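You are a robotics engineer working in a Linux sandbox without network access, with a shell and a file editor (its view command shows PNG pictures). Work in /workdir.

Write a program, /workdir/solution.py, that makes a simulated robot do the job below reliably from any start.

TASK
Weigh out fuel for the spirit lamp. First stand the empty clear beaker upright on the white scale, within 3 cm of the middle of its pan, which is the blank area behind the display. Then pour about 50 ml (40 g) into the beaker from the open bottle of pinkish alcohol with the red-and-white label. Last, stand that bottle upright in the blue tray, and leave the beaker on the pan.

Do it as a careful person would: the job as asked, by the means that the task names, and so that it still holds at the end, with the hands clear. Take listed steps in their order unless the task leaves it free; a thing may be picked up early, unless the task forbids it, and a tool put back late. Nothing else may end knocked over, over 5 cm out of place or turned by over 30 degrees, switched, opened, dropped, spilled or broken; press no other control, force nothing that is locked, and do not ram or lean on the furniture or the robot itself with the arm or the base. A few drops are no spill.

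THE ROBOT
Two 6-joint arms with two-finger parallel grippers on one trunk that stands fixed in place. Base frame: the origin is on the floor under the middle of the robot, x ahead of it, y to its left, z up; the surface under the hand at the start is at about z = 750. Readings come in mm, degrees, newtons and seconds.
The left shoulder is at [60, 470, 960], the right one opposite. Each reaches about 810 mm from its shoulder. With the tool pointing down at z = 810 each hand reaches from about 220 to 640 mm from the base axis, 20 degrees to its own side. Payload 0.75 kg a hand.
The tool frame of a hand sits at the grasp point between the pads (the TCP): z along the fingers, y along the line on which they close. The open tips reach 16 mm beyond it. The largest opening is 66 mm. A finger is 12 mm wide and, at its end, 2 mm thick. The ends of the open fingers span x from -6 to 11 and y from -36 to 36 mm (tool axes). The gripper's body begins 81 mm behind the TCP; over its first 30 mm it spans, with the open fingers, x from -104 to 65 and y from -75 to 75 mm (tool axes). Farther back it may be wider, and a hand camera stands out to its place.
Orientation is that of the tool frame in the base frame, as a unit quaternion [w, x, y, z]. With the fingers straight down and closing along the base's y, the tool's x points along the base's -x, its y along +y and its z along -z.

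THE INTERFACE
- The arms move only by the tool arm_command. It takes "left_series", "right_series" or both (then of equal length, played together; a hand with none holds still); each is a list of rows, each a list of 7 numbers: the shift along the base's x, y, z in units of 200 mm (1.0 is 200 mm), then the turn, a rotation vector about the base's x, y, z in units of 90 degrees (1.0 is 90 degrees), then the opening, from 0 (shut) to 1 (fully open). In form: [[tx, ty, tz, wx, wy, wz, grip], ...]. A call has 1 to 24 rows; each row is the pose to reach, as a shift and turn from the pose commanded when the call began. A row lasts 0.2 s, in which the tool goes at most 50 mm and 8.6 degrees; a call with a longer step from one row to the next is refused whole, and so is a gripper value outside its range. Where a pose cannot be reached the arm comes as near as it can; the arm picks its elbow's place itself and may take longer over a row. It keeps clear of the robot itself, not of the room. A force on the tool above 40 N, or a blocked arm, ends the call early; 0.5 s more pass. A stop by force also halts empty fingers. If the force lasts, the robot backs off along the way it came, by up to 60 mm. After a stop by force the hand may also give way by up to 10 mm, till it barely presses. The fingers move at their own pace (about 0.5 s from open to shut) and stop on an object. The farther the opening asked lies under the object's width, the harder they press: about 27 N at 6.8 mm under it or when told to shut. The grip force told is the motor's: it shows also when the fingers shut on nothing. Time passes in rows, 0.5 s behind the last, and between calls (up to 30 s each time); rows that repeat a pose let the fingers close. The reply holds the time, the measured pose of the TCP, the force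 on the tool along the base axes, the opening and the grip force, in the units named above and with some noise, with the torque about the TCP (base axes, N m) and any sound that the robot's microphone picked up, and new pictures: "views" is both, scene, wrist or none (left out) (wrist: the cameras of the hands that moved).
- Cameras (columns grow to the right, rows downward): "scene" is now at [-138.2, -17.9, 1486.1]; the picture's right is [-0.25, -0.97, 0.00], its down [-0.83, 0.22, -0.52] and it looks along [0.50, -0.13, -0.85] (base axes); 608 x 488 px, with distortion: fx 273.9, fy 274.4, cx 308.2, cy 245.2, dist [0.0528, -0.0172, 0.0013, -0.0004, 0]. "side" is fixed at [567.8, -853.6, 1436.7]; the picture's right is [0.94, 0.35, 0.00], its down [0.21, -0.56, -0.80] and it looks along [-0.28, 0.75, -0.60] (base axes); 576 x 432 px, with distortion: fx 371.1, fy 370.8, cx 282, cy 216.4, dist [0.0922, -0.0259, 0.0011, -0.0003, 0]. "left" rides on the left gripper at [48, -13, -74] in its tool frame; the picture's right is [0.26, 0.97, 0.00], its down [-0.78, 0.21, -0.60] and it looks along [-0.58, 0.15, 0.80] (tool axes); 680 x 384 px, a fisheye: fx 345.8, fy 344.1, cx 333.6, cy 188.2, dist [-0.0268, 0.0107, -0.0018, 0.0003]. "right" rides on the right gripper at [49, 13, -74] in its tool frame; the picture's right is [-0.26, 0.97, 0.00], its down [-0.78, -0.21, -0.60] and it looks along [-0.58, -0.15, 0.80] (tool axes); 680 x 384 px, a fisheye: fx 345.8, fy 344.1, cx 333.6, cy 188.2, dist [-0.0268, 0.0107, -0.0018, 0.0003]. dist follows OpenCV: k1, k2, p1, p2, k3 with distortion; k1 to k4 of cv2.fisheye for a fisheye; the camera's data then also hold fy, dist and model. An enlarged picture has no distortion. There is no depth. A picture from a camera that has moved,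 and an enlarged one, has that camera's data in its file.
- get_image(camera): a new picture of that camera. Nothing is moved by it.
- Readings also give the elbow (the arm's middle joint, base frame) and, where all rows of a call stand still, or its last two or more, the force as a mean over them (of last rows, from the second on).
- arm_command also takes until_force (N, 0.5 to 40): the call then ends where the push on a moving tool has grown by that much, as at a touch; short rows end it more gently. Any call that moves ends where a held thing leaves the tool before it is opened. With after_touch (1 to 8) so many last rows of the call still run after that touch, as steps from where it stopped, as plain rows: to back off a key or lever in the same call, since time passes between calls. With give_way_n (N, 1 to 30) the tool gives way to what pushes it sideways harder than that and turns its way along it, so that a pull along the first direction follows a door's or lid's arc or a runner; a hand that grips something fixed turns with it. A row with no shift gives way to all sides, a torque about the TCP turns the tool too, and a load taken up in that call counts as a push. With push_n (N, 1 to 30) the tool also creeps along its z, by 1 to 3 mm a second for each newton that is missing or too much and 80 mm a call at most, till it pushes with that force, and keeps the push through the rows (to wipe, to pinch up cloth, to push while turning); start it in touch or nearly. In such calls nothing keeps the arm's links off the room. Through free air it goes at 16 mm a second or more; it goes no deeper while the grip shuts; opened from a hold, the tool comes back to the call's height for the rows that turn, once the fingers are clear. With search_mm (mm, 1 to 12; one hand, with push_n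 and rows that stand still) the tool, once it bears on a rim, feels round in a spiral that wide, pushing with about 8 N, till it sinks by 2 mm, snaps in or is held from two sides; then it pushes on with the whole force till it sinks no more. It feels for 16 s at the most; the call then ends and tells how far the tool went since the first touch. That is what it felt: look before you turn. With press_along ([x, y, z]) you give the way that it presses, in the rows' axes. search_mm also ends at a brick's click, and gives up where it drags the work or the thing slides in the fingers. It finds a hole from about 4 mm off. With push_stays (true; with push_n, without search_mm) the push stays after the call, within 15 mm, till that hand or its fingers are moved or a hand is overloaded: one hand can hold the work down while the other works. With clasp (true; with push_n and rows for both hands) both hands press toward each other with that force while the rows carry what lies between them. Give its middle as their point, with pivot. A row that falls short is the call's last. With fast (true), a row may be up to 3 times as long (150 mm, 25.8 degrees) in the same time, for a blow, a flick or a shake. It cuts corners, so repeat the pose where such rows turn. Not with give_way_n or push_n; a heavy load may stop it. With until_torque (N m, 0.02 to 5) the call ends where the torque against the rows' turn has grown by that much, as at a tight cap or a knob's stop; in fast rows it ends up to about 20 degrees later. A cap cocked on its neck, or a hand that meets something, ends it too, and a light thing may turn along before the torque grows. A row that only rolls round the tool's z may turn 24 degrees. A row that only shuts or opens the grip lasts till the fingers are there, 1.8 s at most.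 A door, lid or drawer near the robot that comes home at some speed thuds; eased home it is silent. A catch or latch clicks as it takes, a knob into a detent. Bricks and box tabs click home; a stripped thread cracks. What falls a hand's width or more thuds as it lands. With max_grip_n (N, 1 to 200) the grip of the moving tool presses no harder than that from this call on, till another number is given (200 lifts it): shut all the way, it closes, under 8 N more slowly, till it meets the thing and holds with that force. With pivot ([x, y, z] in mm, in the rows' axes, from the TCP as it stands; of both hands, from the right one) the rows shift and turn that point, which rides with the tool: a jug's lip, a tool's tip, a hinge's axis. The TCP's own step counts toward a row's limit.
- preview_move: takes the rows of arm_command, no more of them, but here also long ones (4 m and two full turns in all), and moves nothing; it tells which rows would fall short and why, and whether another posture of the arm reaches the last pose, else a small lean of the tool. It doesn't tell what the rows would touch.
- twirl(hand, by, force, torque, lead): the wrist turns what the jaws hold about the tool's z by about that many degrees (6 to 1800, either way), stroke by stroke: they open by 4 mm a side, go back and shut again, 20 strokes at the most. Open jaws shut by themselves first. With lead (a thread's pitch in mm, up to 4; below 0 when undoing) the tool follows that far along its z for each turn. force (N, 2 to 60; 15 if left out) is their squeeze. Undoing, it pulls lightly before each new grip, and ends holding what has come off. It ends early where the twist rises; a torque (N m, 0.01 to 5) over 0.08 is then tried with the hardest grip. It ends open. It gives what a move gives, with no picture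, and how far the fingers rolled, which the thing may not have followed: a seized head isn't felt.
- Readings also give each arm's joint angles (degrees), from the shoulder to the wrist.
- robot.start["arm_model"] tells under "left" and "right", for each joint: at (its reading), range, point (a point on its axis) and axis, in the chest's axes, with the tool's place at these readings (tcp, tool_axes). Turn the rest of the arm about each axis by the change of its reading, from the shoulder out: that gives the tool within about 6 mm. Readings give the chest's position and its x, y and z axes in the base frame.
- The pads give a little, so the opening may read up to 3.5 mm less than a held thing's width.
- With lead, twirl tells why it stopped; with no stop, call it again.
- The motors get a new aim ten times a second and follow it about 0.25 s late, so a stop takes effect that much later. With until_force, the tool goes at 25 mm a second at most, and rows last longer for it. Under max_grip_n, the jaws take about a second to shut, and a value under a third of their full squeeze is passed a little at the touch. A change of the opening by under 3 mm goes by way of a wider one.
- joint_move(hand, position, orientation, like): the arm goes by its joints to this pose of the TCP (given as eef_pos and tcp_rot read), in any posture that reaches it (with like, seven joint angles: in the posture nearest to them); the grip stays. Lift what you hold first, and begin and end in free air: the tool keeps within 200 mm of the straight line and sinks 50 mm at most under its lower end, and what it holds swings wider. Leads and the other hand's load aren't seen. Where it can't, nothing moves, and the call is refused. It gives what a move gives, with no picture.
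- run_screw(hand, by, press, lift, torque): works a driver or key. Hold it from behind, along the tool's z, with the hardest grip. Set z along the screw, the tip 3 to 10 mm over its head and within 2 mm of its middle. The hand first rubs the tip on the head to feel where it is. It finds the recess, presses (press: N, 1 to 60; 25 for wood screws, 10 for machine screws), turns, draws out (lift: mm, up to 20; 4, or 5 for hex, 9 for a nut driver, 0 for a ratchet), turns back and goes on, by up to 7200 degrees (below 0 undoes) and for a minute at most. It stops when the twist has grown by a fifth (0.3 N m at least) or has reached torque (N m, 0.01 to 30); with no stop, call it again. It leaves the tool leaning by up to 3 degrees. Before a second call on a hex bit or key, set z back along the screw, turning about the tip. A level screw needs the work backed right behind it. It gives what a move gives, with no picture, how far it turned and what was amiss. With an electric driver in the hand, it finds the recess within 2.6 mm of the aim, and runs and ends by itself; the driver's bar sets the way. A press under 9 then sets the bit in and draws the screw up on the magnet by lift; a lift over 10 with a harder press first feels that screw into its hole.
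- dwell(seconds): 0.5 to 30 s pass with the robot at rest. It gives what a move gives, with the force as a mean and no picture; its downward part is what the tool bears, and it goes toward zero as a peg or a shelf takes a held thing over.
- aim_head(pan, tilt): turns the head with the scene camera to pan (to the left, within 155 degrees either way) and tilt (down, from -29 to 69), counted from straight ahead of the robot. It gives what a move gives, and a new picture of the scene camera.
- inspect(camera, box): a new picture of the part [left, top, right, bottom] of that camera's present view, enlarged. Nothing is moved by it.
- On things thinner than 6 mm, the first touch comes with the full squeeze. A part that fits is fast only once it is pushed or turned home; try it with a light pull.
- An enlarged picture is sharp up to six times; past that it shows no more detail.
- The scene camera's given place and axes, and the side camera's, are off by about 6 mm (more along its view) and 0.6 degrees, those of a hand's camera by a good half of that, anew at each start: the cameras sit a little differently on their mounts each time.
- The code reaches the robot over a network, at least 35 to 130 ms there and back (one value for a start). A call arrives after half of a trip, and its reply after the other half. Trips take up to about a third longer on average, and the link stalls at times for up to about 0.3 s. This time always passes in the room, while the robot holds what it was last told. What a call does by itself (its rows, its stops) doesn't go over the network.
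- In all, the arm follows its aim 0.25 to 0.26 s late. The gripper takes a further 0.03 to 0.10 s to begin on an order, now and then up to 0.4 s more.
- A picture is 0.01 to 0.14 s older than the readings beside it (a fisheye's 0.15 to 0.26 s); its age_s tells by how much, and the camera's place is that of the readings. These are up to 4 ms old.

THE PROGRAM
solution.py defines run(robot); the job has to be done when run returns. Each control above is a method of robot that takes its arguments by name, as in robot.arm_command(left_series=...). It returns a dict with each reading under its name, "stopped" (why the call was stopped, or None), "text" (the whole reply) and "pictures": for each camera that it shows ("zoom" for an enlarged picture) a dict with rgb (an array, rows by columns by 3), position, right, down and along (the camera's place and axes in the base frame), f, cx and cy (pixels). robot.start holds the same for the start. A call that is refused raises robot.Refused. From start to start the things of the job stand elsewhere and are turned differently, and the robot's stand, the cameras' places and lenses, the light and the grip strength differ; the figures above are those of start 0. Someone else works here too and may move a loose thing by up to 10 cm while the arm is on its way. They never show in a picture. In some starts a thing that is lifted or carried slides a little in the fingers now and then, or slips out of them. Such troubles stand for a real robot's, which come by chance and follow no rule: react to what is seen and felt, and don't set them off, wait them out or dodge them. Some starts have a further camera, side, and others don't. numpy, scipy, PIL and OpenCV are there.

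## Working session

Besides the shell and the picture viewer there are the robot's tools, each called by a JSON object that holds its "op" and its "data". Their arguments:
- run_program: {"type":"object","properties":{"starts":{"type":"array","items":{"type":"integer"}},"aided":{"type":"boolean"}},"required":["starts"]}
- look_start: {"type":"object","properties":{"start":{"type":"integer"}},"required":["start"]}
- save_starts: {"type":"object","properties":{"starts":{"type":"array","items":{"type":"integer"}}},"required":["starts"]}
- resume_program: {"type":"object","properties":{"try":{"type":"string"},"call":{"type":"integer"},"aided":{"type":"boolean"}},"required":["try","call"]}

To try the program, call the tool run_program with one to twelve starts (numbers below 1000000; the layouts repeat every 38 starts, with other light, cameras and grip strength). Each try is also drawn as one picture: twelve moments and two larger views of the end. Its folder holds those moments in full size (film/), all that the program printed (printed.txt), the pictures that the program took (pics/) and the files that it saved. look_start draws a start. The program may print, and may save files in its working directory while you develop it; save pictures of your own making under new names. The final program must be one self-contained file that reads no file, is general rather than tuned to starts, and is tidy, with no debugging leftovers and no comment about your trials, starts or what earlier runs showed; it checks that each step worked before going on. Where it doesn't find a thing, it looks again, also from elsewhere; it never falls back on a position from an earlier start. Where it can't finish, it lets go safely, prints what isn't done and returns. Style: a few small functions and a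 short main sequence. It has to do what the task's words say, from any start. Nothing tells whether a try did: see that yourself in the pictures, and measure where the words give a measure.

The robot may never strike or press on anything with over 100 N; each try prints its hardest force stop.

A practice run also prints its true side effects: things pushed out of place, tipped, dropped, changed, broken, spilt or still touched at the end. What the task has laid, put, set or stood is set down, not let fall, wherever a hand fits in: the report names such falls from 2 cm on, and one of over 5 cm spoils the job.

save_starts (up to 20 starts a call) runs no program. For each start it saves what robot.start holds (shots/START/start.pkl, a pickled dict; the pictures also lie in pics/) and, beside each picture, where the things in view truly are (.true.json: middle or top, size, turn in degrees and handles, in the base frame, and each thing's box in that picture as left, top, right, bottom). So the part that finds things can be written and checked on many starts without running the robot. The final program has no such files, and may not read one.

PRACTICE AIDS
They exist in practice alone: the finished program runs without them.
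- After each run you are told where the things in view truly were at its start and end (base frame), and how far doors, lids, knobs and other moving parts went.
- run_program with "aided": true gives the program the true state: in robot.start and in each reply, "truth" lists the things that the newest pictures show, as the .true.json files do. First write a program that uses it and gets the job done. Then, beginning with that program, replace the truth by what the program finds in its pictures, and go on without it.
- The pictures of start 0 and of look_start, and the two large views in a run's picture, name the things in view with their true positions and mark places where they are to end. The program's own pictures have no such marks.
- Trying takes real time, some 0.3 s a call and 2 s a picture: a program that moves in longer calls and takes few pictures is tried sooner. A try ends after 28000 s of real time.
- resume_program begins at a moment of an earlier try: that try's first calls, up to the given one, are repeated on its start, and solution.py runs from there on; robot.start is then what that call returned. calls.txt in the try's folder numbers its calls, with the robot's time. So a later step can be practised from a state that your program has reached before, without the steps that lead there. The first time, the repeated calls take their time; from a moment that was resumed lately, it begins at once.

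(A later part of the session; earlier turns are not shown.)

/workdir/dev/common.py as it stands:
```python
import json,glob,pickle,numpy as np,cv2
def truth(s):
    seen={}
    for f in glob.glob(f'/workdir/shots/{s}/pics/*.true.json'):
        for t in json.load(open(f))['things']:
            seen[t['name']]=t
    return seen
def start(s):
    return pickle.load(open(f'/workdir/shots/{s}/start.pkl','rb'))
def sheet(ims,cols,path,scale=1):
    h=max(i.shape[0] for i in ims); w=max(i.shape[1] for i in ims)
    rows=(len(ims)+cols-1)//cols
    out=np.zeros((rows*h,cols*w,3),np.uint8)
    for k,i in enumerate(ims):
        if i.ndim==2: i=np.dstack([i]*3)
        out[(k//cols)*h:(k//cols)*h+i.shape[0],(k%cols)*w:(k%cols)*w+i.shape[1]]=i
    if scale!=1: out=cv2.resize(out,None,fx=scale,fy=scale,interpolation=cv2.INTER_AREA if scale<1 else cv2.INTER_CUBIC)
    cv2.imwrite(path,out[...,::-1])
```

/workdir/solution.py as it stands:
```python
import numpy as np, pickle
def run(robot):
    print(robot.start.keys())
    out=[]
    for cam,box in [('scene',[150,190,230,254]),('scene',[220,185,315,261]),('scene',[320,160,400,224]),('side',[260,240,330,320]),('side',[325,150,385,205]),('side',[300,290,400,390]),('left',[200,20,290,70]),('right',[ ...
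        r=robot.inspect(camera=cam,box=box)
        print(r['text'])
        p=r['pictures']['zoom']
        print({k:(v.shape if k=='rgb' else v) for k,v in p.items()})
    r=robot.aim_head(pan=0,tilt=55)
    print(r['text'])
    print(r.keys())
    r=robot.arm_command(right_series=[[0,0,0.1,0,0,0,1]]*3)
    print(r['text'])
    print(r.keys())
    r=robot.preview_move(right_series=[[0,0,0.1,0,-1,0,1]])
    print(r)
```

View /workdir/runs/002_start0/film.png

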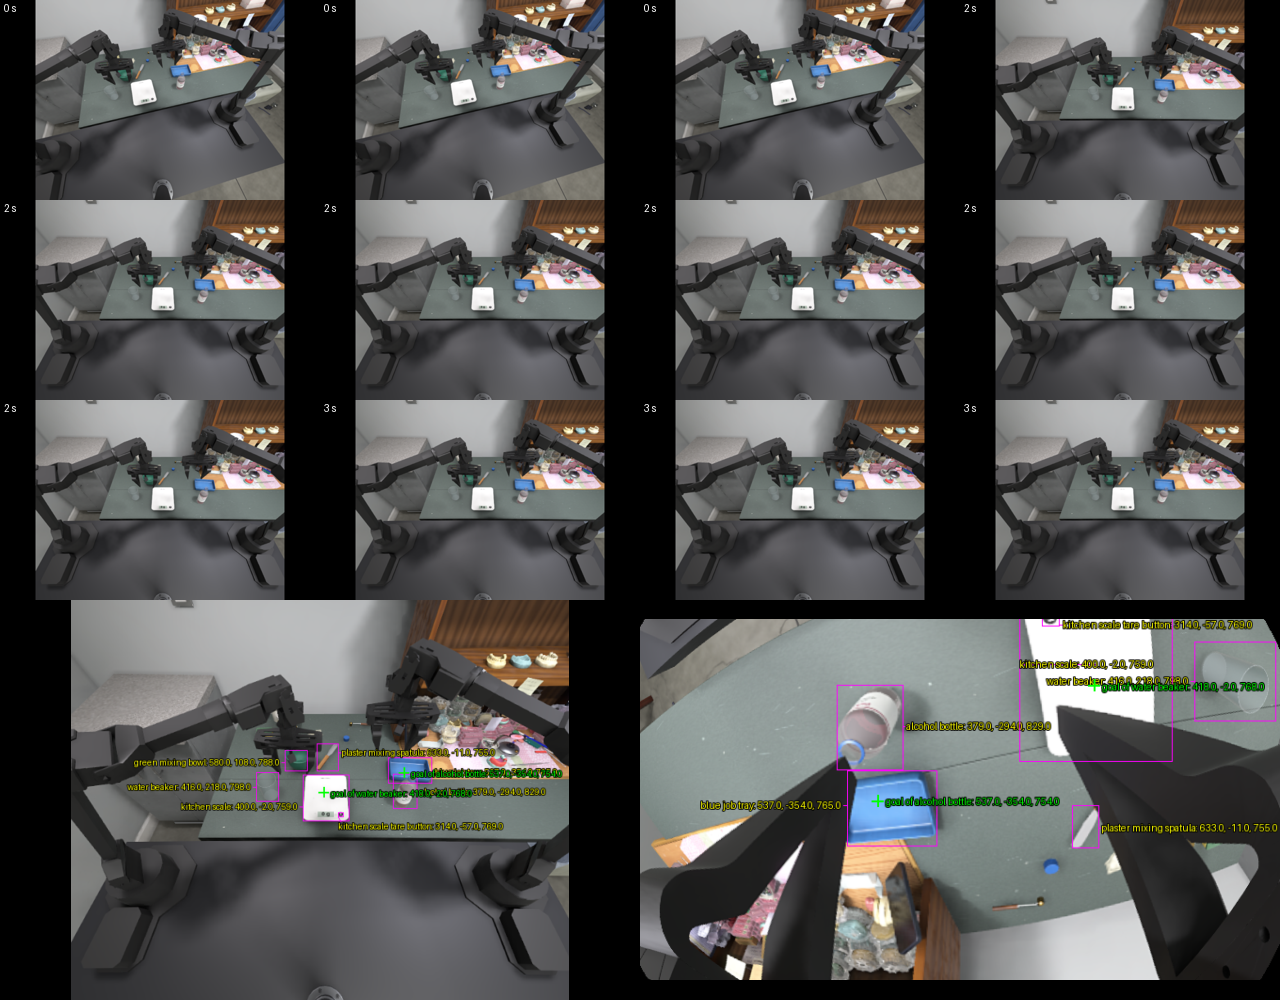

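```bash
cd /workdir/dev; cat > exp_base.py <<'EOF'
import pickle
import numpy as np
import cv2
from scipy.spatial.transform import Rotation as Rot
np.set_printoptions(precision=1, suppress=True, linewidth=200)
UP = np.array([0, 0, 1.0])
DOWN_ROT = np.diag([-1.0, 1.0, -1.0])
SHOULDER = {"left": np.array([60, 470, 960.0]), "right": np.array([60, -470, 960.0])}
LOG = []

def turn(v):
    return Rot.from_rotvec(np.radians(v)).as_matrix()

def turn_between(a, b):
    return np.degrees(Rot.from_matrix(b @ a.T).as_rotvec())

def heading(deg):
    return np.array([np.cos(np.radians(deg)), np.sin(np.radians(deg)), 0.0])

def azimuth(v):
    return float(np.degrees(np.arctan2(v[1], v[0])))

def tool_rot(az, pitch):
    u = heading(az)
    z = np.cos(np.radians(pitch)) * u - np.sin(np.radians(pitch)) * UP
    y = np.cross(UP, u)
    return np.c_[np.cross(y, z), y, z]

class Arm:
    def __init__(self, robot, side):
        self.robot, self.side = robot, side
        self.note(robot.start)
        self.cmd_pos, self.cmd_rot, self.grip = self.pos, self.rot, (1.0 if self.gap > 64 else 0.0)

    def note(self, r):
        self.reply = r
        w, x, y, z = r[self.side + "_tcp_rot"]
        self.pos = np.array(r[self.side + "_eef_pos"], float)
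        self.rot = Rot.from_quat([x, y, z, w]).as_matrix()
        self.gap = r[self.side + "_finger_gap"]
        self.joints = np.array(r[self.side + "_joint angles"])

    def play(self, poses, **kw):
        for i in range(0, len(poses), 24):
            part = poses[i:i + 24]
            rows = [[*((p - self.cmd_pos) / 200), *(turn_between(self.cmd_rot, r) / 90), self.grip] for p, r in part]
            r = self.robot.arm_command(**{self.side + "_series": [[float(v) for v in row] for row in rows]}, **kw)
            self.note(r)
            if r["stopped"]:
                print("STOP", r["text"])
                self.cmd_pos, self.cmd_rot = self.pos, self.rot
                return r
            self.cmd_pos, self.cmd_rot = part[-1]
        return r

    def move(self, pos, rot=None, step=30, ang=5.5, **kw):
        pos = np.array(pos, float)
        rot = self.cmd_rot if rot is None else rot
        w = turn_between(self.cmd_rot, rot)
        n = int(max(np.linalg.norm(pos - self.cmd_pos) / step, np.linalg.norm(w) / ang)) + 1
        t = np.arange(1, n + 1) / n
        s = t * t * (3 - 2 * t)
        return self.play([(self.cmd_pos + k * (pos - self.cmd_pos), turn(k * w) @ self.cmd_rot) for k in s], **kw)

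    def reach(self, pos, rot, tries=3, tol=1.0, **kw):
        pos = np.array(pos, float)
        self.move(pos, rot, **kw)
        for _ in range(tries):
            dp, dw = pos - self.pos, turn_between(self.rot, rot)
            print("   reach err", dp, dw)
            if np.linalg.norm(dp) < tol and np.linalg.norm(dw) < 0.7:
                break
            self.move(self.cmd_pos + dp, turn(dw) @ self.cmd_rot)
        print(self.side, "at", self.pos, "err", pos - self.pos, turn_between(self.rot, rot), "q", self.joints, "F", self.reply[self.side + "_ft_force"])

    def set_grip(self, g, **kw):
        self.grip = g
        r = self.play([(self.cmd_pos, self.cmd_rot)] * 2, **kw)
        print("grip", g, self.gap, r[self.side + "_grip_force"])

def truth(r, name):
    for t in r["truth"]:
        if t["name"] == name:
            return t

def project(cam, pts):
    d = np.asarray(pts, float) - cam["position"]
    x, y, z = d @ cam["right"], d @ cam["down"], d @ cam["along"]
    k = cam.get("dist")
    if k is None:
        u, v = x / z, y / z
    elif cam["model"] == "fisheye":
        r = np.maximum(np.hypot(x, y), 1e-9)
        a = np.arctan2(r, z)
        s = a * (1 + k[0] * a ** 2 + k[1] * a ** 4 + k[2] * a ** 6 + k[3] * a ** 8) / r
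        u, v = x * s, y * s
    else:
        x, y = x / z, y / z
        r2 = x * x + y * y
        s = 1 + k[0] * r2 + k[1] * r2 ** 2 + k[4] * r2 ** 3
        u = x * s + 2 * k[2] * x * y + k[3] * (r2 + 2 * x * x)
        v = y * s + k[2] * (r2 + 2 * y * y) + 2 * k[3] * x * y
    return np.stack([cam["f"] * u + cam["cx"], cam.get("fy", cam["f"]) * v + cam["cy"]], -1)

def zoom(robot, name, cam, p, half, tag=""):
    c = project(cam, p)
    h = half * cam["f"] / np.linalg.norm(np.array(p) - cam["position"])
    r = robot.inspect(camera=name, box=[int(c[0] - h * 1.25), int(c[1] - h), int(c[0] + h * 1.25), int(c[1] + h)])
    LOG.append((tag, r))
    return r

def snap(robot, name, tag=""):
    r = robot.get_image(camera=name)
    LOG.append((tag, r))
    return r

def show(r, *names):
    for n in names:
        t = truth(r, n)
        print("   TRUE", n, t and {k: t[k] for k in ("centre", "tilt", "yaw", "foot_top_z") if k in t})
EOF
cat > exp1.py <<'EOF'
def run(robot):
    try: main(robot)
    finally: pickle.dump(LOG, open("log.pkl", "wb"))

def main(robot):
    L, R = Arm(robot, "left"), Arm(robot, "right")
    R.reach([330, -470, 1080], tool_rot(0, 90))
    L.reach([330, 470, 1080], tool_rot(0, 90))
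    r = robot.aim_head(pan=-5, tilt=52); LOG.append(("head", r))
    scene = r["pictures"]["scene"]
    bk = np.array(truth(r, "water beaker")["centre"]); bt = np.array(truth(r, "alcohol bottle")["centre"])
    pan = np.array(truth(r, "kitchen scale pan")["top"]); tray = np.array(truth(r, "finished tray")["top"])
    rim = bk + [0, 0, 47]
    L.move(rim + [0, 0, 150]); 
    L.reach(rim + [0, 0, 70], DOWN_ROT); snap(robot, "left", "bk70")
    tl = turn([-4, 0, 0]) @ DOWN_ROT
    L.reach(rim + [0, 34, 25], tl); snap(robot, "left", "bk25")
    L.reach(rim + [0, 33, -14], tl); show(snap(robot, "left", "bk-14"), "water beaker")
    L.set_grip(0, max_grip_n=15); show(snap(robot, "left", "bkgrip"), "water beaker")
    L.move(L.cmd_pos + [0, 0, 60], step=15); show(snap(robot, "left", "bklift"), "water beaker"); print(L.pos, L.gap)
    L.reach(pan + [0, 33, 81 + 25], tl); show(snap(robot, "left", "bkover"), "water beaker")
    zoom(robot, "scene", scene, pan + [-20, 0, 20], 130, "over")
    for k in range(8):
        L.move(L.cmd_pos - [0, 0, 4]); 
        r = zoom(robot, "scene", scene, pan + [-20, 0, 20], 130, "lower"); print(L.pos, L.reply["left_ft_force"]); show(r, "water beaker")
        if truth(r, "water beaker")["foot_top_z"][0] <= 768: break
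    L.set_grip(0.6); show(snap(robot, "left", "bkrel"), "water beaker")
    L.move(L.cmd_pos + [0, 0, 100], step=15); show(snap(robot, "left", "bkup"), "water beaker")
    L.set_grip(1.0)
    L.move([330, 400, 1080])
    zoom(robot, "scene", scene, pan + [-20, 0, 20], 130, "placed")
    az = azimuth(bt - SHOULDER["right"]); g = bt.copy(); g[2] = 820
    G = tool_rot(az, 35)
    R.move(SHOULDER["right"] + heading(az) * 330 + [0, 0, 100], tool_rot(az, 90)); print(R.joints)
    R.move(g - G[:, 2] * 70 + [0, 0, 150], G); print(R.joints)
    R.reach(g - G[:, 2] * 70, G); snap(robot, "right", "bt70"); snap(robot, "side", "bt70")
    R.reach(g - G[:, 2] * 40, G); show(snap(robot, "right", "bt40"), "alcohol bottle")
EOF
cat exp_base.py exp1.py > ../solution.py
```

```text
(no output)
```

{"op": "run_program", "data": {"starts": [0], "aided": true}}

```text
start 0: the program ran to its end; ended at 63 s after 69 calls; force stops 0; side effects: none; picture: runs/003_start0/film.png
truly, at the start (base frame, mm): water beaker middle [416.0, 218.0, 798.0], turned 152.0 degrees; kitchen scale pan top [418.0, -2.0, 768.0], turned -90.0 degrees; alcohol bottle middle [379.0, -294.0, 829.0], turned -69.0 degrees; finished tray top [537.0, -354.0, 754.0], turned -96.0 degrees; kitchen scale tare button middle [314.0, -57.0, 769.0], slid to -0.0 (shut 0.0, open 2.0); kitchen scale middle [400.0, -2.0, 759.0], turned -90.0 degrees; green mixing bowl middle [580.0, 108.0, 788.0], turned -90.0 degrees; blue job tray middle [537.0, -354.0, 765.0], turned -96.0 degrees; plaster mixing spatula middle [633.0, -11.0, 755.0], turned -28.0 degrees
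truly, at the end (base frame, mm): water beaker middle [417.0, 0.0, 816.0], turned 147.0 degrees; kitchen scale pan top [418.0, -2.0, 768.0], turned -90.0 degrees; alcohol bottle middle [379.0, -294.0, 829.0], turned -69.0 degrees; finished tray top [537.0, -354.0, 754.0], turned -96.0 degrees; blue job tray middle [537.0, -354.0, 765.0], turned -96.0 degrees; kitchen scale tare button middle [314.0, -57.0, 769.0], slid to -0.0 (shut 0.0, open 2.0); kitchen scale middle [400.0, -2.0, 759.0], turned -90.0 degrees; black phone middle [713.0, -380.0, 829.0], turned -46.0 degrees; grey phone stand middle [709.0, -491.0, 766.0], turned -96.0 degrees; plaster mixing spatula middle [633.0, -11.0, 755.0], turned -28.0 degrees; yellow note middle [692.0, -532.0, 1027.0], turned -90.0 degrees
truly, parts that move: kitchen scale tare button slides from 0 (shut) to 2 (open) mm: -0 at the start, -0 to -0 on the way, -0 at the end; articulator upper arm turns from 0 (shut) to 115 (open) degrees: -0 at the start, -0 to -0 on the way, -0 at the end; top bench drawer unit drawer slides from 0 (shut) to 495 (open) mm: 0 at the start, 0 to 0 on the way, 0 at the end
r [ 0.2  1.2 -0.1] [ 0.2 -0.  -0.1]
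   reach err [ 0.2  1.4 -0.1] [ 0.2 -0.  -0.1]
left at [418.4  31.3 874.2] err [-0.4 -0.3 -0.2] [-0.6  0.3  0.1] q [50.  47.   0.  52.2  2.1 78.  49.5] F [-13.9, 17.0, -1.9]
   TRUE water beaker {'centre': [416.0, 2.0, 843.0], 'tilt': 1, 'yaw': 147.0, 'foot_top_z': [794.0, 891.0]}
[418.7  30.9 874.1] [0.6, -0.2, 4.0]
   TRUE water beaker {'centre': [416.0, 2.0, 843.0], 'tilt': 1, 'yaw': 147.0, 'foot_top_z': [794.0, 891.0]}
[419.1  30.5 872.6] [4.4, -4.4, 6.1]
   TRUE water beaker {'centre': [417.0, 1.0, 841.0], 'tilt': 1, 'yaw': 147.0, 'foot_top_z': [792.0, 890.0]}
[419.4  30.2 868.6] [4.2, -4.9, 6.5]
   TRUE water beaker {'centre': [417.0, 0.0, 837.0], 'tilt': 1, 'yaw': 147.0, 'foot_top_z': [788.0, 886.0]}
[419.   30.1 865.1] [5.6, -4.6, 6.3]
   TRUE water beaker {'centre': [417.0, 1.0, 834.0], 'tilt': 1, 'yaw': 147.0, 'foot_top_z': [785.0, 883.0]}
[419.4  30.3 860.8] [2.9, -2.6, 5.1]
   TRUE water beaker {'centre': [417.0, 0.0, 829.0], 'tilt': 1, 'yaw': 147.0, 'foot_top_z': [781.0, 878.0]}
[418.8  30.5 857.1] [5.4, -6.4, 5.5]
   TRUE water beaker {'centre': [417.0, 1.0, 826.0], 'tilt': 1, 'yaw': 147.0, 'foot_top_z': [777.0, 874.0]}
[419.3  29.9 853.6] [4.8, -4.4, 6.8]
   TRUE water beaker {'centre': [417.0, 0.0, 822.0], 'tilt': 1, 'yaw': 147.0, 'foot_top_z': [773.0, 871.0]}
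[418.9  30.3 849.7] [4.0, -5.2, 6.4]
   TRUE water beaker {'centre': [417.0, 1.0, 818.0], 'tilt': 1, 'yaw': 147.0, 'foot_top_z': [769.0, 867.0]}
grip 0.6 39.3 0.0
   TRUE water beaker {'centre': [417.0, 0.0, 816.0], 'tilt': 0, 'yaw': 147.0, 'foot_top_z': [768.0, 863.0]}
   TRUE water beaker {'centre': [417.0, 0.0, 816.0], 'tilt': 0, 'yaw': 147.0, 'foot_top_z': [768.0, 863.0]}
grip 1.0 66.0 0.0
[28.  -6.4  0.  96.9  0.9 89.9 -0.5]
[ 27.6 -37.4   0.  148.1   7.8  15.3  -8.4]
   reach err [   1.    -0.5 -111.8] [-0.8  0.3 -0.2]
   reach err [   1.5   -0.3 -109.2] [-0.5  0.4 -0.2]
   reach err [   1.4   -0.1 -106.6] [-0.4  0.3 -0.3]
right at [ 327.4 -320.9  966.2] err [   1.4   -0.8 -106. ] [-0.4  0.3 -0.3] q [ 29.  -31.9   0.  155.7  20.9   0.9 -20.9] F [1.0, -3.6, 7.7]
   reach err [   5.7   -0.2 -428.3] [-1.5  1.  -0.9]
   reach err [ 0.1 -1.9 -6.3] [-0.6  0.2 -0.1]
   reach err [0.  0.8 2. ] [-0.1 -0.2 -0.1]
right at [ 349.1 -310.9  839.2] err [1.2 1.1 3.7] [ 0.6 -0.5 -0.1] q [ 29.    8.3   0.  159.1   0.3 -41.6  -0.5] F [2.4, 2.6, -0.8]
   TRUE alcohol bottle {'centre': [379.0, -294.0, 829.0], 'tilt': 0, 'yaw': -69.0, 'foot_top_z': [750.0, 908.0]}
```

```bash
cd /workdir; head -42 runs/003_start0/printed.txt; ls runs/003_start0 runs/003_start0/pics/*.png | xargs -n1 basename | tr '\n' ' '; tail -20 runs/003_start0/calls.txt;  cd dev; python3 -c "
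from common import *
log=pickle.load(open('/workdir/runs/003_start0/log.pkl','rb'))
ims=[list(r['pictures'].values())[0]['rgb'] for t,r in log if t not in('lower','head')]
print([t for t,r in log if t not in('lower','head')])
sheet([cv2.resize(i,None,fx=384/i.shape[0],fy=384/i.shape[0]) for i in ims],4,'/workdir/pics/z.png',0.7)
"
```

```text
   reach err [-1.   0.5 -0.2] [-0.7 -0.3 -0.2]
   reach err [-0.8  0.2 -0.5] [-0.5 -0.3  0.3]
right at [ 330.8 -470.2 1080.5] err [-0.8  0.2 -0.5] [-0.5 -0.3  0.3] q [ -0.4 -16.4   0.  103.4   0.4  93.4  -0.1] F [10.2, -0.9, 4.9]
   reach err [-0.2  0.6 -0.2] [ 1.1 -1.   0. ]
   reach err [-1.9 -0.9 -0.3] [ 0.2 -0.5 -0.1]
   reach err [-1.  -0.4 -2.4] [-0.3  0.7 -0.1]
left at [ 330.1  469.9 1081.3] err [-0.1  0.1 -1.3] [-0.2  0.5  0.2] q [  0.2 -17.1   0.  103.9  -0.2  92.7  -0.1] F [11.2, -0.9, 5.2]
   reach err [-1.  -0.5 -8.5] [0.6 0.3 0.2]
   reach err [-0.2 -1.   0.3] [ 0.5  0.  -0.3]
   reach err [ 1.4 -1.5  1.6] [-0.1 -0.2  0.1]
left at [414.1 219.6 911.9] err [ 1.9 -1.6  3.1] [-0.3 -0.3  0.1] q [35.2 19.7  0.  92.   0.1 68.9 35.1] F [-13.0, 9.7, -2.5]
   reach err [ 4.2 -0.6  5.8] [-0.2 -1.5  0.2]
   reach err [ 1.5 -2.4  3.1] [-0.1 -0.5 -0.2]
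   reach err [ 0.5 -1.5  1.3] [0.2 0.  0.1]
left at [416.  253.4 869.7] err [ 0.  -1.4  0.3] [0.1 0.  0. ] q [ 29.6  18.8   0.  102.5   4.3  56.7  27.3] F [-2.7, 2.1, -8.9]
   reach err [-0.5 -0.3 -8.8] [ 0.8  0.6 -0.1]
   reach err [ 1.5 -2.1  0.9] [ 0.1 -0.3 -0.1]
   reach err [ 2.8 -1.5  4. ] [-0.1 -0.6 -0.1]
left at [414.5 251.8 828.2] err [ 1.5 -0.8  2.8] [-0.1 -0.3  0.1] q [ 29.9  23.4   0.  104.5   4.6  50.6  26.8] F [-10.0, 7.0, -0.8]
   TRUE water beaker {'centre': [416.0, 218.0, 798.0], 'tilt': 0, 'yaw': 152.0, 'foot_top_z': [750.0, 845.0]}
grip 0 3.4 16.3
   TRUE water beaker {'centre': [414.0, 219.0, 799.0], 'tilt': 2, 'yaw': 148.0, 'foot_top_z': [750.0, 847.0]}
   TRUE water beaker {'centre': [409.0, 221.0, 843.0], 'tilt': 2, 'yaw': 148.0, 'foot_top_z': [795.0, 892.0]}
[412.9 252.6 874.4] 3.1
   reach err [ 1.4 -5.   0.9] [ 0.4 -0.2 -0.1]
   reach err [ 0.2  1.2 -0.1] [ 0.2 -0.  -0.1]
   reach err [ 0.2  1.4 -0.1] [ 0.2 -0.  -0.1]
left at [418.4  31.3 874.2] err [-0.4 -0.3 -0.2] [-0.6  0.3  0.1] q [50.  47.   0.  52.2  2.1 78.  49.5] F [-13.9, 17.0, -1.9]
   TRUE water beaker {'centre': [416.0, 2.0, 843.0], 'tilt': 1, 'yaw': 147.0, 'foot_top_z': [794.0, 891.0]}
[418.7  30.9 874.1] [0.6, -0.2, 4.0]
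   TRUE water beaker {'centre': [416.0, 2.0, 843.0], 'tilt': 1, 'yaw': 147.0, 'foot_top_z': [794.0, 891.0]}
[419.1  30.5 872.6] [4.4, -4.4, 6.1]
   TRUE water beaker {'centre': [417.0, 1.0, 841.0], 'tilt': 1, 'yaw': 147.0, 'foot_top_z': [792.0, 890.0]}
[419.4  30.2 868.6] [4.2, -4.9, 6.5]
   TRUE water beaker {'centre': [417.0, 0.0, 837.0], 'tilt': 1, 'yaw': 147.0, 'foot_top_z': [788.0, 886.0]}
[419.   30.1 865.1] [5.6, -4.6, 6.3]
   TRUE water beaker {'centre': [417.0, 1.0, 834.0], 'tilt': 1, 'yaw': 147.0, 'foot_top_z': [785.0, 883.0]}
[419.4  30.3 860.8] [2.9, -2.6, 5.1]
   TRUE water beaker {'centre': [417.0, 0.0, 829.0], 'tilt': 1, 'yaw': 147.0, 'foot_top_z': [781.0, 878.0]}
[418.8  30.5 857.1] [5.4, -6.4, 5.5]
   TRUE water beaker {'centre': [417.0, 1.0, 826.0], 'tilt': 1, 'yaw': 147.0, 'foot_top_z': [777.0, 874.0]}
[419.3  29.9 853.6] [4.8, -4.4, 6.8]
000_left.png 000_right.png 000_scene.png 000_side.png 008_scene.png 015_left.png 020_left.png 026_left.png 029_left.png 031_left.png 037_left.png 038_zoom.png 040_zoom.png 042_zoom.png 044_zoom.png 046_zoom.png 048_zoom.png 051_zoom.png 053_zoom.png 055_zoom.png 057_left.png 059_left.png 063_zoom.png 072_right.png 073_side.png 079_right.png 003_start0: calls.txt film film.png log.pkl pics printed.txt solution.py 50 40.5 s arm_command
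51 40.5 s get_image
52 42.5 s arm_command
53 42.5 s get_image
54 43.7 s arm_command
55 47.1 s arm_command
56 47.1 s inspect
57 48.9 s arm_command
58 51.6 s arm_command
59 52.9 s arm_command
60 53.7 s arm_command
61 54.4 s arm_command
62 55.2 s arm_command
63 55.2 s get_image
64 55.3 s get_image
65 58.0 s arm_command
66 61.7 s arm_command
67 62.5 s arm_command
68 63.4 s arm_command
69 63.5 s get_image
['bk70', 'bk25', 'bk-14', 'bkgrip', 'bklift', 'bkover', 'over', 'bkrel', 'bkup', 'placed', 'bt70', 'bt70', 'bt40']
```

View /workdir/pics/z.png

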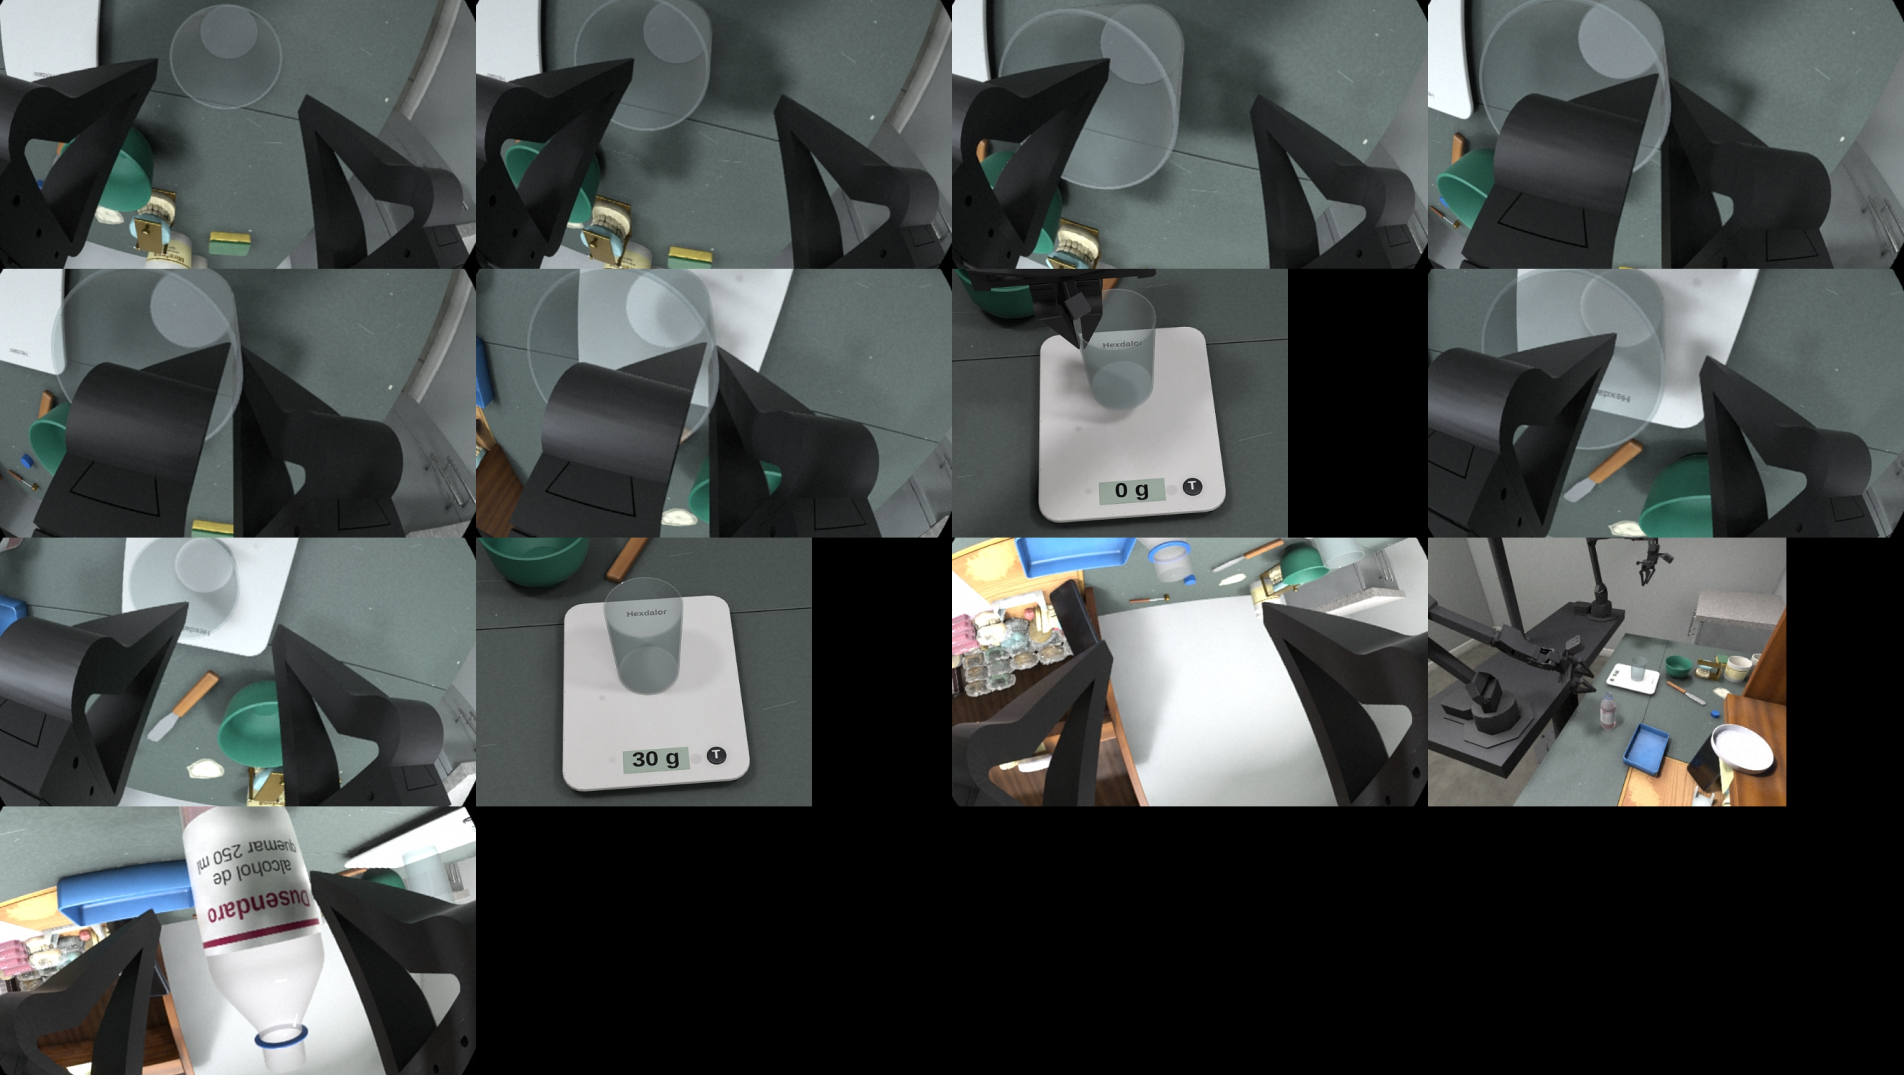

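```bash
cd /workdir/dev; cat > exp2.py <<'EOF'
def run(robot):
    try: main(robot)
    finally: pickle.dump(LOG, open("log.pkl", "wb"))
def quat(R):
    x,y,z,w=Rot.from_matrix(R).as_quat(); return [float(w),float(x),float(y),float(z)]
def brief(r): return [l for l in r["text"].split("\n") if not l.startswith(("left_","chest","head","right_m","right_el","right_f","right_g"))]
def main(robot):
    L, R = Arm(robot, "left"), Arm(robot, "right")
    bt=np.array([379,-294,820.])
    az = azimuth(bt - SHOULDER["right"]); g = bt.copy()
    G = tool_rot(az, 35)
    print(R.pos,R.joints)
    p=g - G[:, 2] * 70
    r=R.move(p,G); print(brief(r))
    r=R.move(R.cmd_pos,G); print(brief(r))
    r=robot.joint_move(hand="right",position=list(map(float,p+[0,0,50])),orientation=quat(G),like=[az,0,0,160,0,-40,0]); print(brief(r)); R.note(r)
    R.cmd_pos,R.cmd_rot=p+[0,0,50],G
    r=R.move(R.cmd_pos,G); print(brief(r))
    R.reach(p,G)
    snap(robot,"right","bt70"); snap(robot,"side","bt70")
    # limits near the shoulder
    def prev(targets):
        rows=[[*map(float,(q-R.cmd_pos)/200),*map(float,turn_between(R.cmd_rot,rr)/90),1] for q,rr in targets]
        return robot.preview_move(right_series=rows)["text"]
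    for pitch in (25,30,35,40,45):
        T=tool_rot(az,pitch)
        print(pitch,prev([(SHOULDER["right"]*[1,1,0]+heading(az)*Rr+[0,0,820]-T[:,2]*50,T) for Rr in (360,340,320,300,280,260,240)]))
    for off in (20,35,50):
        T=tool_rot(az+off,30)
        print('off',off,prev([(SHOULDER["right"]*[1,1,0]+heading(az)*Rr+[0,0,820]-T[:,2]*50,T) for Rr in (360,340,320,300,280,260,240)]))
EOF
cat exp_base.py exp2.py > ../solution.py
```

```text
(no output)
```

{"op": "resume_program", "data": {"try": "003_start0", "call": 58, "aided": true}}

```text
start 0: the program ran to its end; ended at 60 s after 18 calls; force stops 0; side effects: none; picture: runs/004_start0/film.png
truly, at the start (base frame, mm): water beaker middle [416.0, 218.0, 798.0], turned 152.0 degrees; kitchen scale pan top [418.0, -2.0, 768.0], turned -90.0 degrees; alcohol bottle middle [379.0, -294.0, 829.0], turned -69.0 degrees; finished tray top [537.0, -354.0, 754.0], turned -96.0 degrees; kitchen scale tare button middle [314.0, -57.0, 769.0], slid to -0.0 (shut 0.0, open 2.0); kitchen scale middle [400.0, -2.0, 759.0], turned -90.0 degrees; green mixing bowl middle [580.0, 108.0, 788.0], turned -90.0 degrees; blue job tray middle [537.0, -354.0, 765.0], turned -96.0 degrees; plaster mixing spatula middle [633.0, -11.0, 755.0], turned -28.0 degrees
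truly, at the end (base frame, mm): water beaker middle [417.0, 0.0, 816.0], turned 147.0 degrees; kitchen scale pan top [418.0, -2.0, 768.0], turned -90.0 degrees; alcohol bottle middle [379.0, -294.0, 829.0], turned -69.0 degrees; finished tray top [537.0, -354.0, 754.0], turned -96.0 degrees; blue job tray middle [537.0, -354.0, 765.0], turned -96.0 degrees; kitchen scale tare button middle [314.0, -57.0, 769.0], slid to -0.0 (shut 0.0, open 2.0); kitchen scale middle [400.0, -2.0, 759.0], turned -90.0 degrees; black phone middle [713.0, -380.0, 829.0], turned -46.0 degrees; grey phone stand middle [709.0, -491.0, 766.0], turned -96.0 degrees; plaster mixing spatula middle [633.0, -11.0, 755.0], turned -28.0 degrees
truly, parts that move: kitchen scale tare button slides from 0 (shut) to 2 (open) mm: -0 at the start, -0 to -0 on the way, -0 at the end; articulator upper arm turns from 0 (shut) to 115 (open) degrees: -0 at the start, -0 to -0 on the way, -0 at the end
cp_rot: [0.458, -0.219, 0.854, 0.116]', 'right_joint angles: [28.7, -2.7, 0.0, 164.3, 0.0, -38.0, -0.2]', "right joints allow a turn about the tool's z of: [170.0, -170.0]"]
['clock: 55.4', 'right_eef_pos: [324.0, -325.0, 899.4]', 'right_tcp_rot: [0.433, -0.222, 0.867, 0.111]', 'right_joint angles: [29.0, -17.2, 0.0, 161.9, 1.0, -17.7, -0.8]']
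['clock: 56.2', 'right_eef_pos: [324.0, -324.9, 899.8]', 'right_tcp_rot: [0.433, -0.222, 0.867, 0.111]', 'right_joint angles: [29.0, -17.4, 0.0, 161.8, 1.0, -17.5, -0.8]', "right joints allow a turn about the tool's z of: [170.0, -170.0]"]
   reach err [-1.2 -0.7 -2.2] [-0.1 -0.2  0.1]
   reach err [-0.6 -0.1  0.9] [-0.1  0.2 -0.1]
   reach err [1.  0.9 1.8] [ 0.1 -0.  -0.1]
right at [ 326.6 -323.6  855.9] err [2.2 1.9 4.3] [ 0.5 -0.7 -0.2] q [ 28.6  -0.5   0.  164.   -0.6 -37.6   0.1] F [1.2, 0.2, -5.9]
25 right hand would fall short: row 3, 4, 5, 6, 7 (row 3: the arm would meet the robot's body; short by 10.0 mm and 0.0 degrees; no clear posture reaches the last pose from here)
30 right hand would fall short: row 5, 6, 7 (row 5: the arm would meet the robot's body; short by 20.0 mm and 0.0 degrees; no clear posture reaches the last pose from here)
35 right hand would fall short: row 6, 7 (row 6: joint 3 at its end (1 is at the shoulder); short by 14.0 mm and 0.0 degrees; no clear posture reaches the last pose from here; it does with the tool turned by [-21.0, 13.0, -17.0] degrees about the base axes)
40 right hand would fall short: row 7 (row 7: joint 3 at its end (1 is at the shoulder); short by 21.0 mm and 0.0 degrees; no clear posture reaches the last pose from here; it does with the tool turned by [-17.0, -9.0, -23.0] degrees about the base axes)
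45 right hand would fall short: row 7 (row 7: the arm would meet the robot's body; short by 17.0 mm and 0.0 degrees; no clear posture reaches the last pose from here; it does with the tool turned by [-7.0, 13.0, 0.0] degrees about the base axes)
off 20 right hand would fall short: row 6, 7 (row 6: the arm would meet the robot's body; short by 7.0 mm and 0.0 degrees; no clear posture reaches the last pose from here; it does with the tool turned by [-23.0, 20.0, 0.0] degrees about the base axes)
off 35 right hand would fall short: row 6, 7 (row 6: the arm would meet the robot's body; short by 5.0 mm and 0.0 degrees; no clear posture reaches the last pose from here; it does with the tool turned by [-7.0, 9.0, 9.0] degrees about the base axes)
off 50 every row is in reach
```

```bash
cd /workdir; head -8 runs/004_start0/printed.txt; cat runs/004_start0/calls.txt | tail -20; ls dev
```

```text
[ 328.9 -321.3 1011.5] [ 27.6 -37.4   0.  148.1   7.8  15.3  -8.4]
['clock: 53.5', 'right_eef_pos: [329.6, -323.4, 867.9]', 'right_tcp_rot: [0.458, -0.218, 0.854, 0.115]', 'right_joint angles: [28.7, -2.9, 0.0, 164.2, 0.5, -37.8, -0.5]', "right joints allow a turn about the tool's z of: [170.0, -170.0]"]
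['clock: 54.3', 'right_eef_pos: [328.9, -322.6, 867.3]', 'right_tcp_rot: [0.458, -0.219, 0.854, 0.116]', 'right_joint angles: [28.7, -2.7, 0.0, 164.3, 0.0, -38.0, -0.2]', "right joints allow a turn about the tool's z of: [170.0, -170.0]"]
['clock: 55.4', 'right_eef_pos: [324.0, -325.0, 899.4]', 'right_tcp_rot: [0.433, -0.222, 0.867, 0.111]', 'right_joint angles: [29.0, -17.2, 0.0, 161.9, 1.0, -17.7, -0.8]']
['clock: 56.2', 'right_eef_pos: [324.0, -324.9, 899.8]', 'right_tcp_rot: [0.433, -0.222, 0.867, 0.111]', 'right_joint angles: [29.0, -17.4, 0.0, 161.8, 1.0, -17.5, -0.8]', "right joints allow a turn about the tool's z of: [170.0, -170.0]"]
   reach err [-1.2 -0.7 -2.2] [-0.1 -0.2  0.1]
   reach err [-0.6 -0.1  0.9] [-0.1  0.2 -0.1]
   reach err [1.  0.9 1.8] [ 0.1 -0.  -0.1]
57 48.9 s arm_command
58 51.6 s arm_command
59 53.5 s arm_command
60 54.3 s arm_command
61 55.4 s joint_move
62 56.2 s arm_command
63 57.3 s arm_command
64 58.2 s arm_command
65 58.9 s arm_command
66 59.7 s arm_command
67 59.7 s get_image
68 59.8 s get_image
69 59.9 s preview_move
70 59.9 s preview_move
71 60.0 s preview_move
72 60.0 s preview_move
73 60.0 s preview_move
74 60.1 s preview_move
75 60.1 s preview_move
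76 60.1 s preview_move
common.py
exp1.py
exp2.py
exp_base.py
kin.py
```

{"op": "resume_program", "data": {"try": "004_start0", "call": 66, "aided": true}}

```text
start 0: the program ran to its end; ended at 104 s after 75 calls; force stops 0; side effects: alcohol bottle is still touched; picture: runs/005_start0/film.png
truly, at the start (base frame, mm): water beaker middle [416.0, 218.0, 798.0], turned 152.0 degrees; kitchen scale pan top [418.0, -2.0, 768.0], turned -90.0 degrees; alcohol bottle middle [379.0, -294.0, 829.0], turned -69.0 degrees; finished tray top [537.0, -354.0, 754.0], turned -96.0 degrees; kitchen scale tare button middle [314.0, -57.0, 769.0], slid to -0.0 (shut 0.0, open 2.0); kitchen scale middle [400.0, -2.0, 759.0], turned -90.0 degrees; green mixing bowl middle [580.0, 108.0, 788.0], turned -90.0 degrees; blue job tray middle [537.0, -354.0, 765.0], turned -96.0 degrees; plaster mixing spatula middle [633.0, -11.0, 755.0], turned -28.0 degrees
truly, at the end (base frame, mm): water beaker middle [392.0, 19.0, 816.0], turned 146.0 degrees; kitchen scale pan top [391.0, 19.0, 768.0], turned -90.0 degrees; alcohol bottle middle [490.0, -65.0, 853.0], turned -54.0 degrees; finished tray top [537.0, -354.0, 754.0], turned -96.0 degrees; plaster mixing spatula middle [633.0, -11.0, 755.0], turned -28.0 degrees; kitchen scale middle [373.0, 19.0, 759.0], turned -90.0 degrees; green mixing bowl middle [580.0, 108.0, 788.0], turned -90.0 degrees; kitchen scale tare button middle [287.0, -35.0, 769.0], slid to -0.0 (shut 0.0, open 2.0); blue bottle cap middle [750.0, -102.0, 758.0], turned -90.0 degrees; top bench drawer unit drawer middle [499.0, 150.0, 636.0], slid to 0.0 (shut 0.0, open 495.0); blue job tray middle [537.0, -354.0, 765.0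], turned -96.0 degrees; articulator upper arm middle [701.0, 158.0, 804.0], turned to -0.0 degrees (shut 0.0, open 115.0); brass hinge articulator middle [715.0, 158.0, 785.0], turned -90.0 degrees; black phone middle [713.0, -380.0, 829.0], turned -46.0 degrees; brass flame snuffer middle [860.0, -179.0, 756.0], turned -90.0 degrees; plaster tub middle [830.0, 188.0, 795.0], turned -90.0 degrees
truly, parts that move: kitchen scale tare button slides from 0 (shut) to 2 (open) mm: -0 at the start, -0 to -0 on the way, -0 at the end; articulator upper arm turns from 0 (shut) to 115 (open) degrees: -0 at the start, -0 to -0 on the way, -0 at the end; top bench drawer unit drawer slides from 0 (shut) to 495 (open) mm: 0 at the start, 0 to 0 on the way, 0 at the end
.0, 930.0]}
75.0 read tilt 74.38 lip [425.6  -8.9 886.8] q [  53.6   41.7    0.   100.8   45.3  -51.1 -103.8] 87.8
   TRUE alcohol bottle {'centre': [492.0, -57.0, 874.0], 'tilt': 72, 'yaw': -65.0, 'foot_top_z': [818.0, 930.0]}
76.0 read tilt 75.20 lip [426.1  -9.3 886.9] q [  53.6   41.7    0.   100.8   45.3  -51.7 -104.4] 88.6
   TRUE alcohol bottle {'centre': [493.0, -58.0, 875.0], 'tilt': 72, 'yaw': -67.0, 'foot_top_z': [820.0, 930.0]}
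77.0 read tilt 76.19 lip [426.8  -9.4 887.1] q [  53.6   41.8    0.   100.8   45.3  -52.3 -105. ] 89.4
   TRUE alcohol bottle {'centre': [493.0, -59.0, 876.0], 'tilt': 73, 'yaw': -68.0, 'foot_top_z': [823.0, 930.0]}
78.0 read tilt 77.33 lip [426.2  -8.9 887. ] q [  53.6   41.8    0.   100.7   44.8  -52.7 -105.8] 90.2
   TRUE alcohol bottle {'centre': [493.0, -58.0, 878.0], 'tilt': 74, 'yaw': -69.0, 'foot_top_z': [825.0, 930.0]}
79.0 read tilt 78.23 lip [425.7  -8.8 885.7] q [  53.7   42.     0.   100.7   44.8  -53.4 -106.5] 91.0
   TRUE alcohol bottle {'centre': [493.0, -58.0, 878.0], 'tilt': 75, 'yaw': -70.0, 'foot_top_z': [826.0, 929.0]}
80.0 read tilt 79.28 lip [426.2  -9.1 885.4] q [  53.7   42.     0.   100.7   44.9  -53.9 -107.5] 91.8
   TRUE alcohol bottle {'centre': [493.0, -58.0, 879.0], 'tilt': 76, 'yaw': -72.0, 'foot_top_z': [829.0, 929.0]}
81.0 read tilt 80.26 lip [426.   -8.9 885.7] q [  53.8   42.     0.   100.6   44.9  -54.4 -108.3] 92.6
   TRUE alcohol bottle {'centre': [493.0, -58.0, 880.0], 'tilt': 77, 'yaw': -74.0, 'foot_top_z': [832.0, 929.0]}
82.0 read tilt 81.48 lip [425.9  -8.5 886.3] q [  53.8   42.1    0.   100.6   44.2  -55.  -108.9] 93.4
   TRUE alcohol bottle {'centre': [493.0, -57.0, 882.0], 'tilt': 79, 'yaw': -76.0, 'foot_top_z': [835.0, 930.0]}
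83.0 read tilt 82.37 lip [426.4  -8.7 886.7] q [  53.8   42.1    0.   100.6   44.2  -55.7 -109.5] 94.2
   TRUE alcohol bottle {'centre': [493.0, -58.0, 884.0], 'tilt': 79, 'yaw': -79.0, 'foot_top_z': [838.0, 930.0]}
84.0 read tilt 83.26 lip [426.9  -9.2 887.2] q [  53.8   42.1    0.   100.6   44.2  -56.3 -110.2] 95.0
   TRUE alcohol bottle {'centre': [494.0, -58.0, 886.0], 'tilt': 80, 'yaw': -82.0, 'foot_top_z': [841.0, 931.0]}
85.0 read tilt 84.39 lip [426.   -8.3 888.1] q [  53.9   42.1    0.   100.6   43.3  -56.9 -110.4] 96.0
   TRUE alcohol bottle {'centre': [493.0, -57.0, 888.0], 'tilt': 81, 'yaw': -85.0, 'foot_top_z': [844.0, 932.0]}
   TRUE alcohol bottle {'centre': [490.0, -65.0, 853.0], 'tilt': 0, 'yaw': -54.0, 'foot_top_z': [774.0, 932.0]}
```

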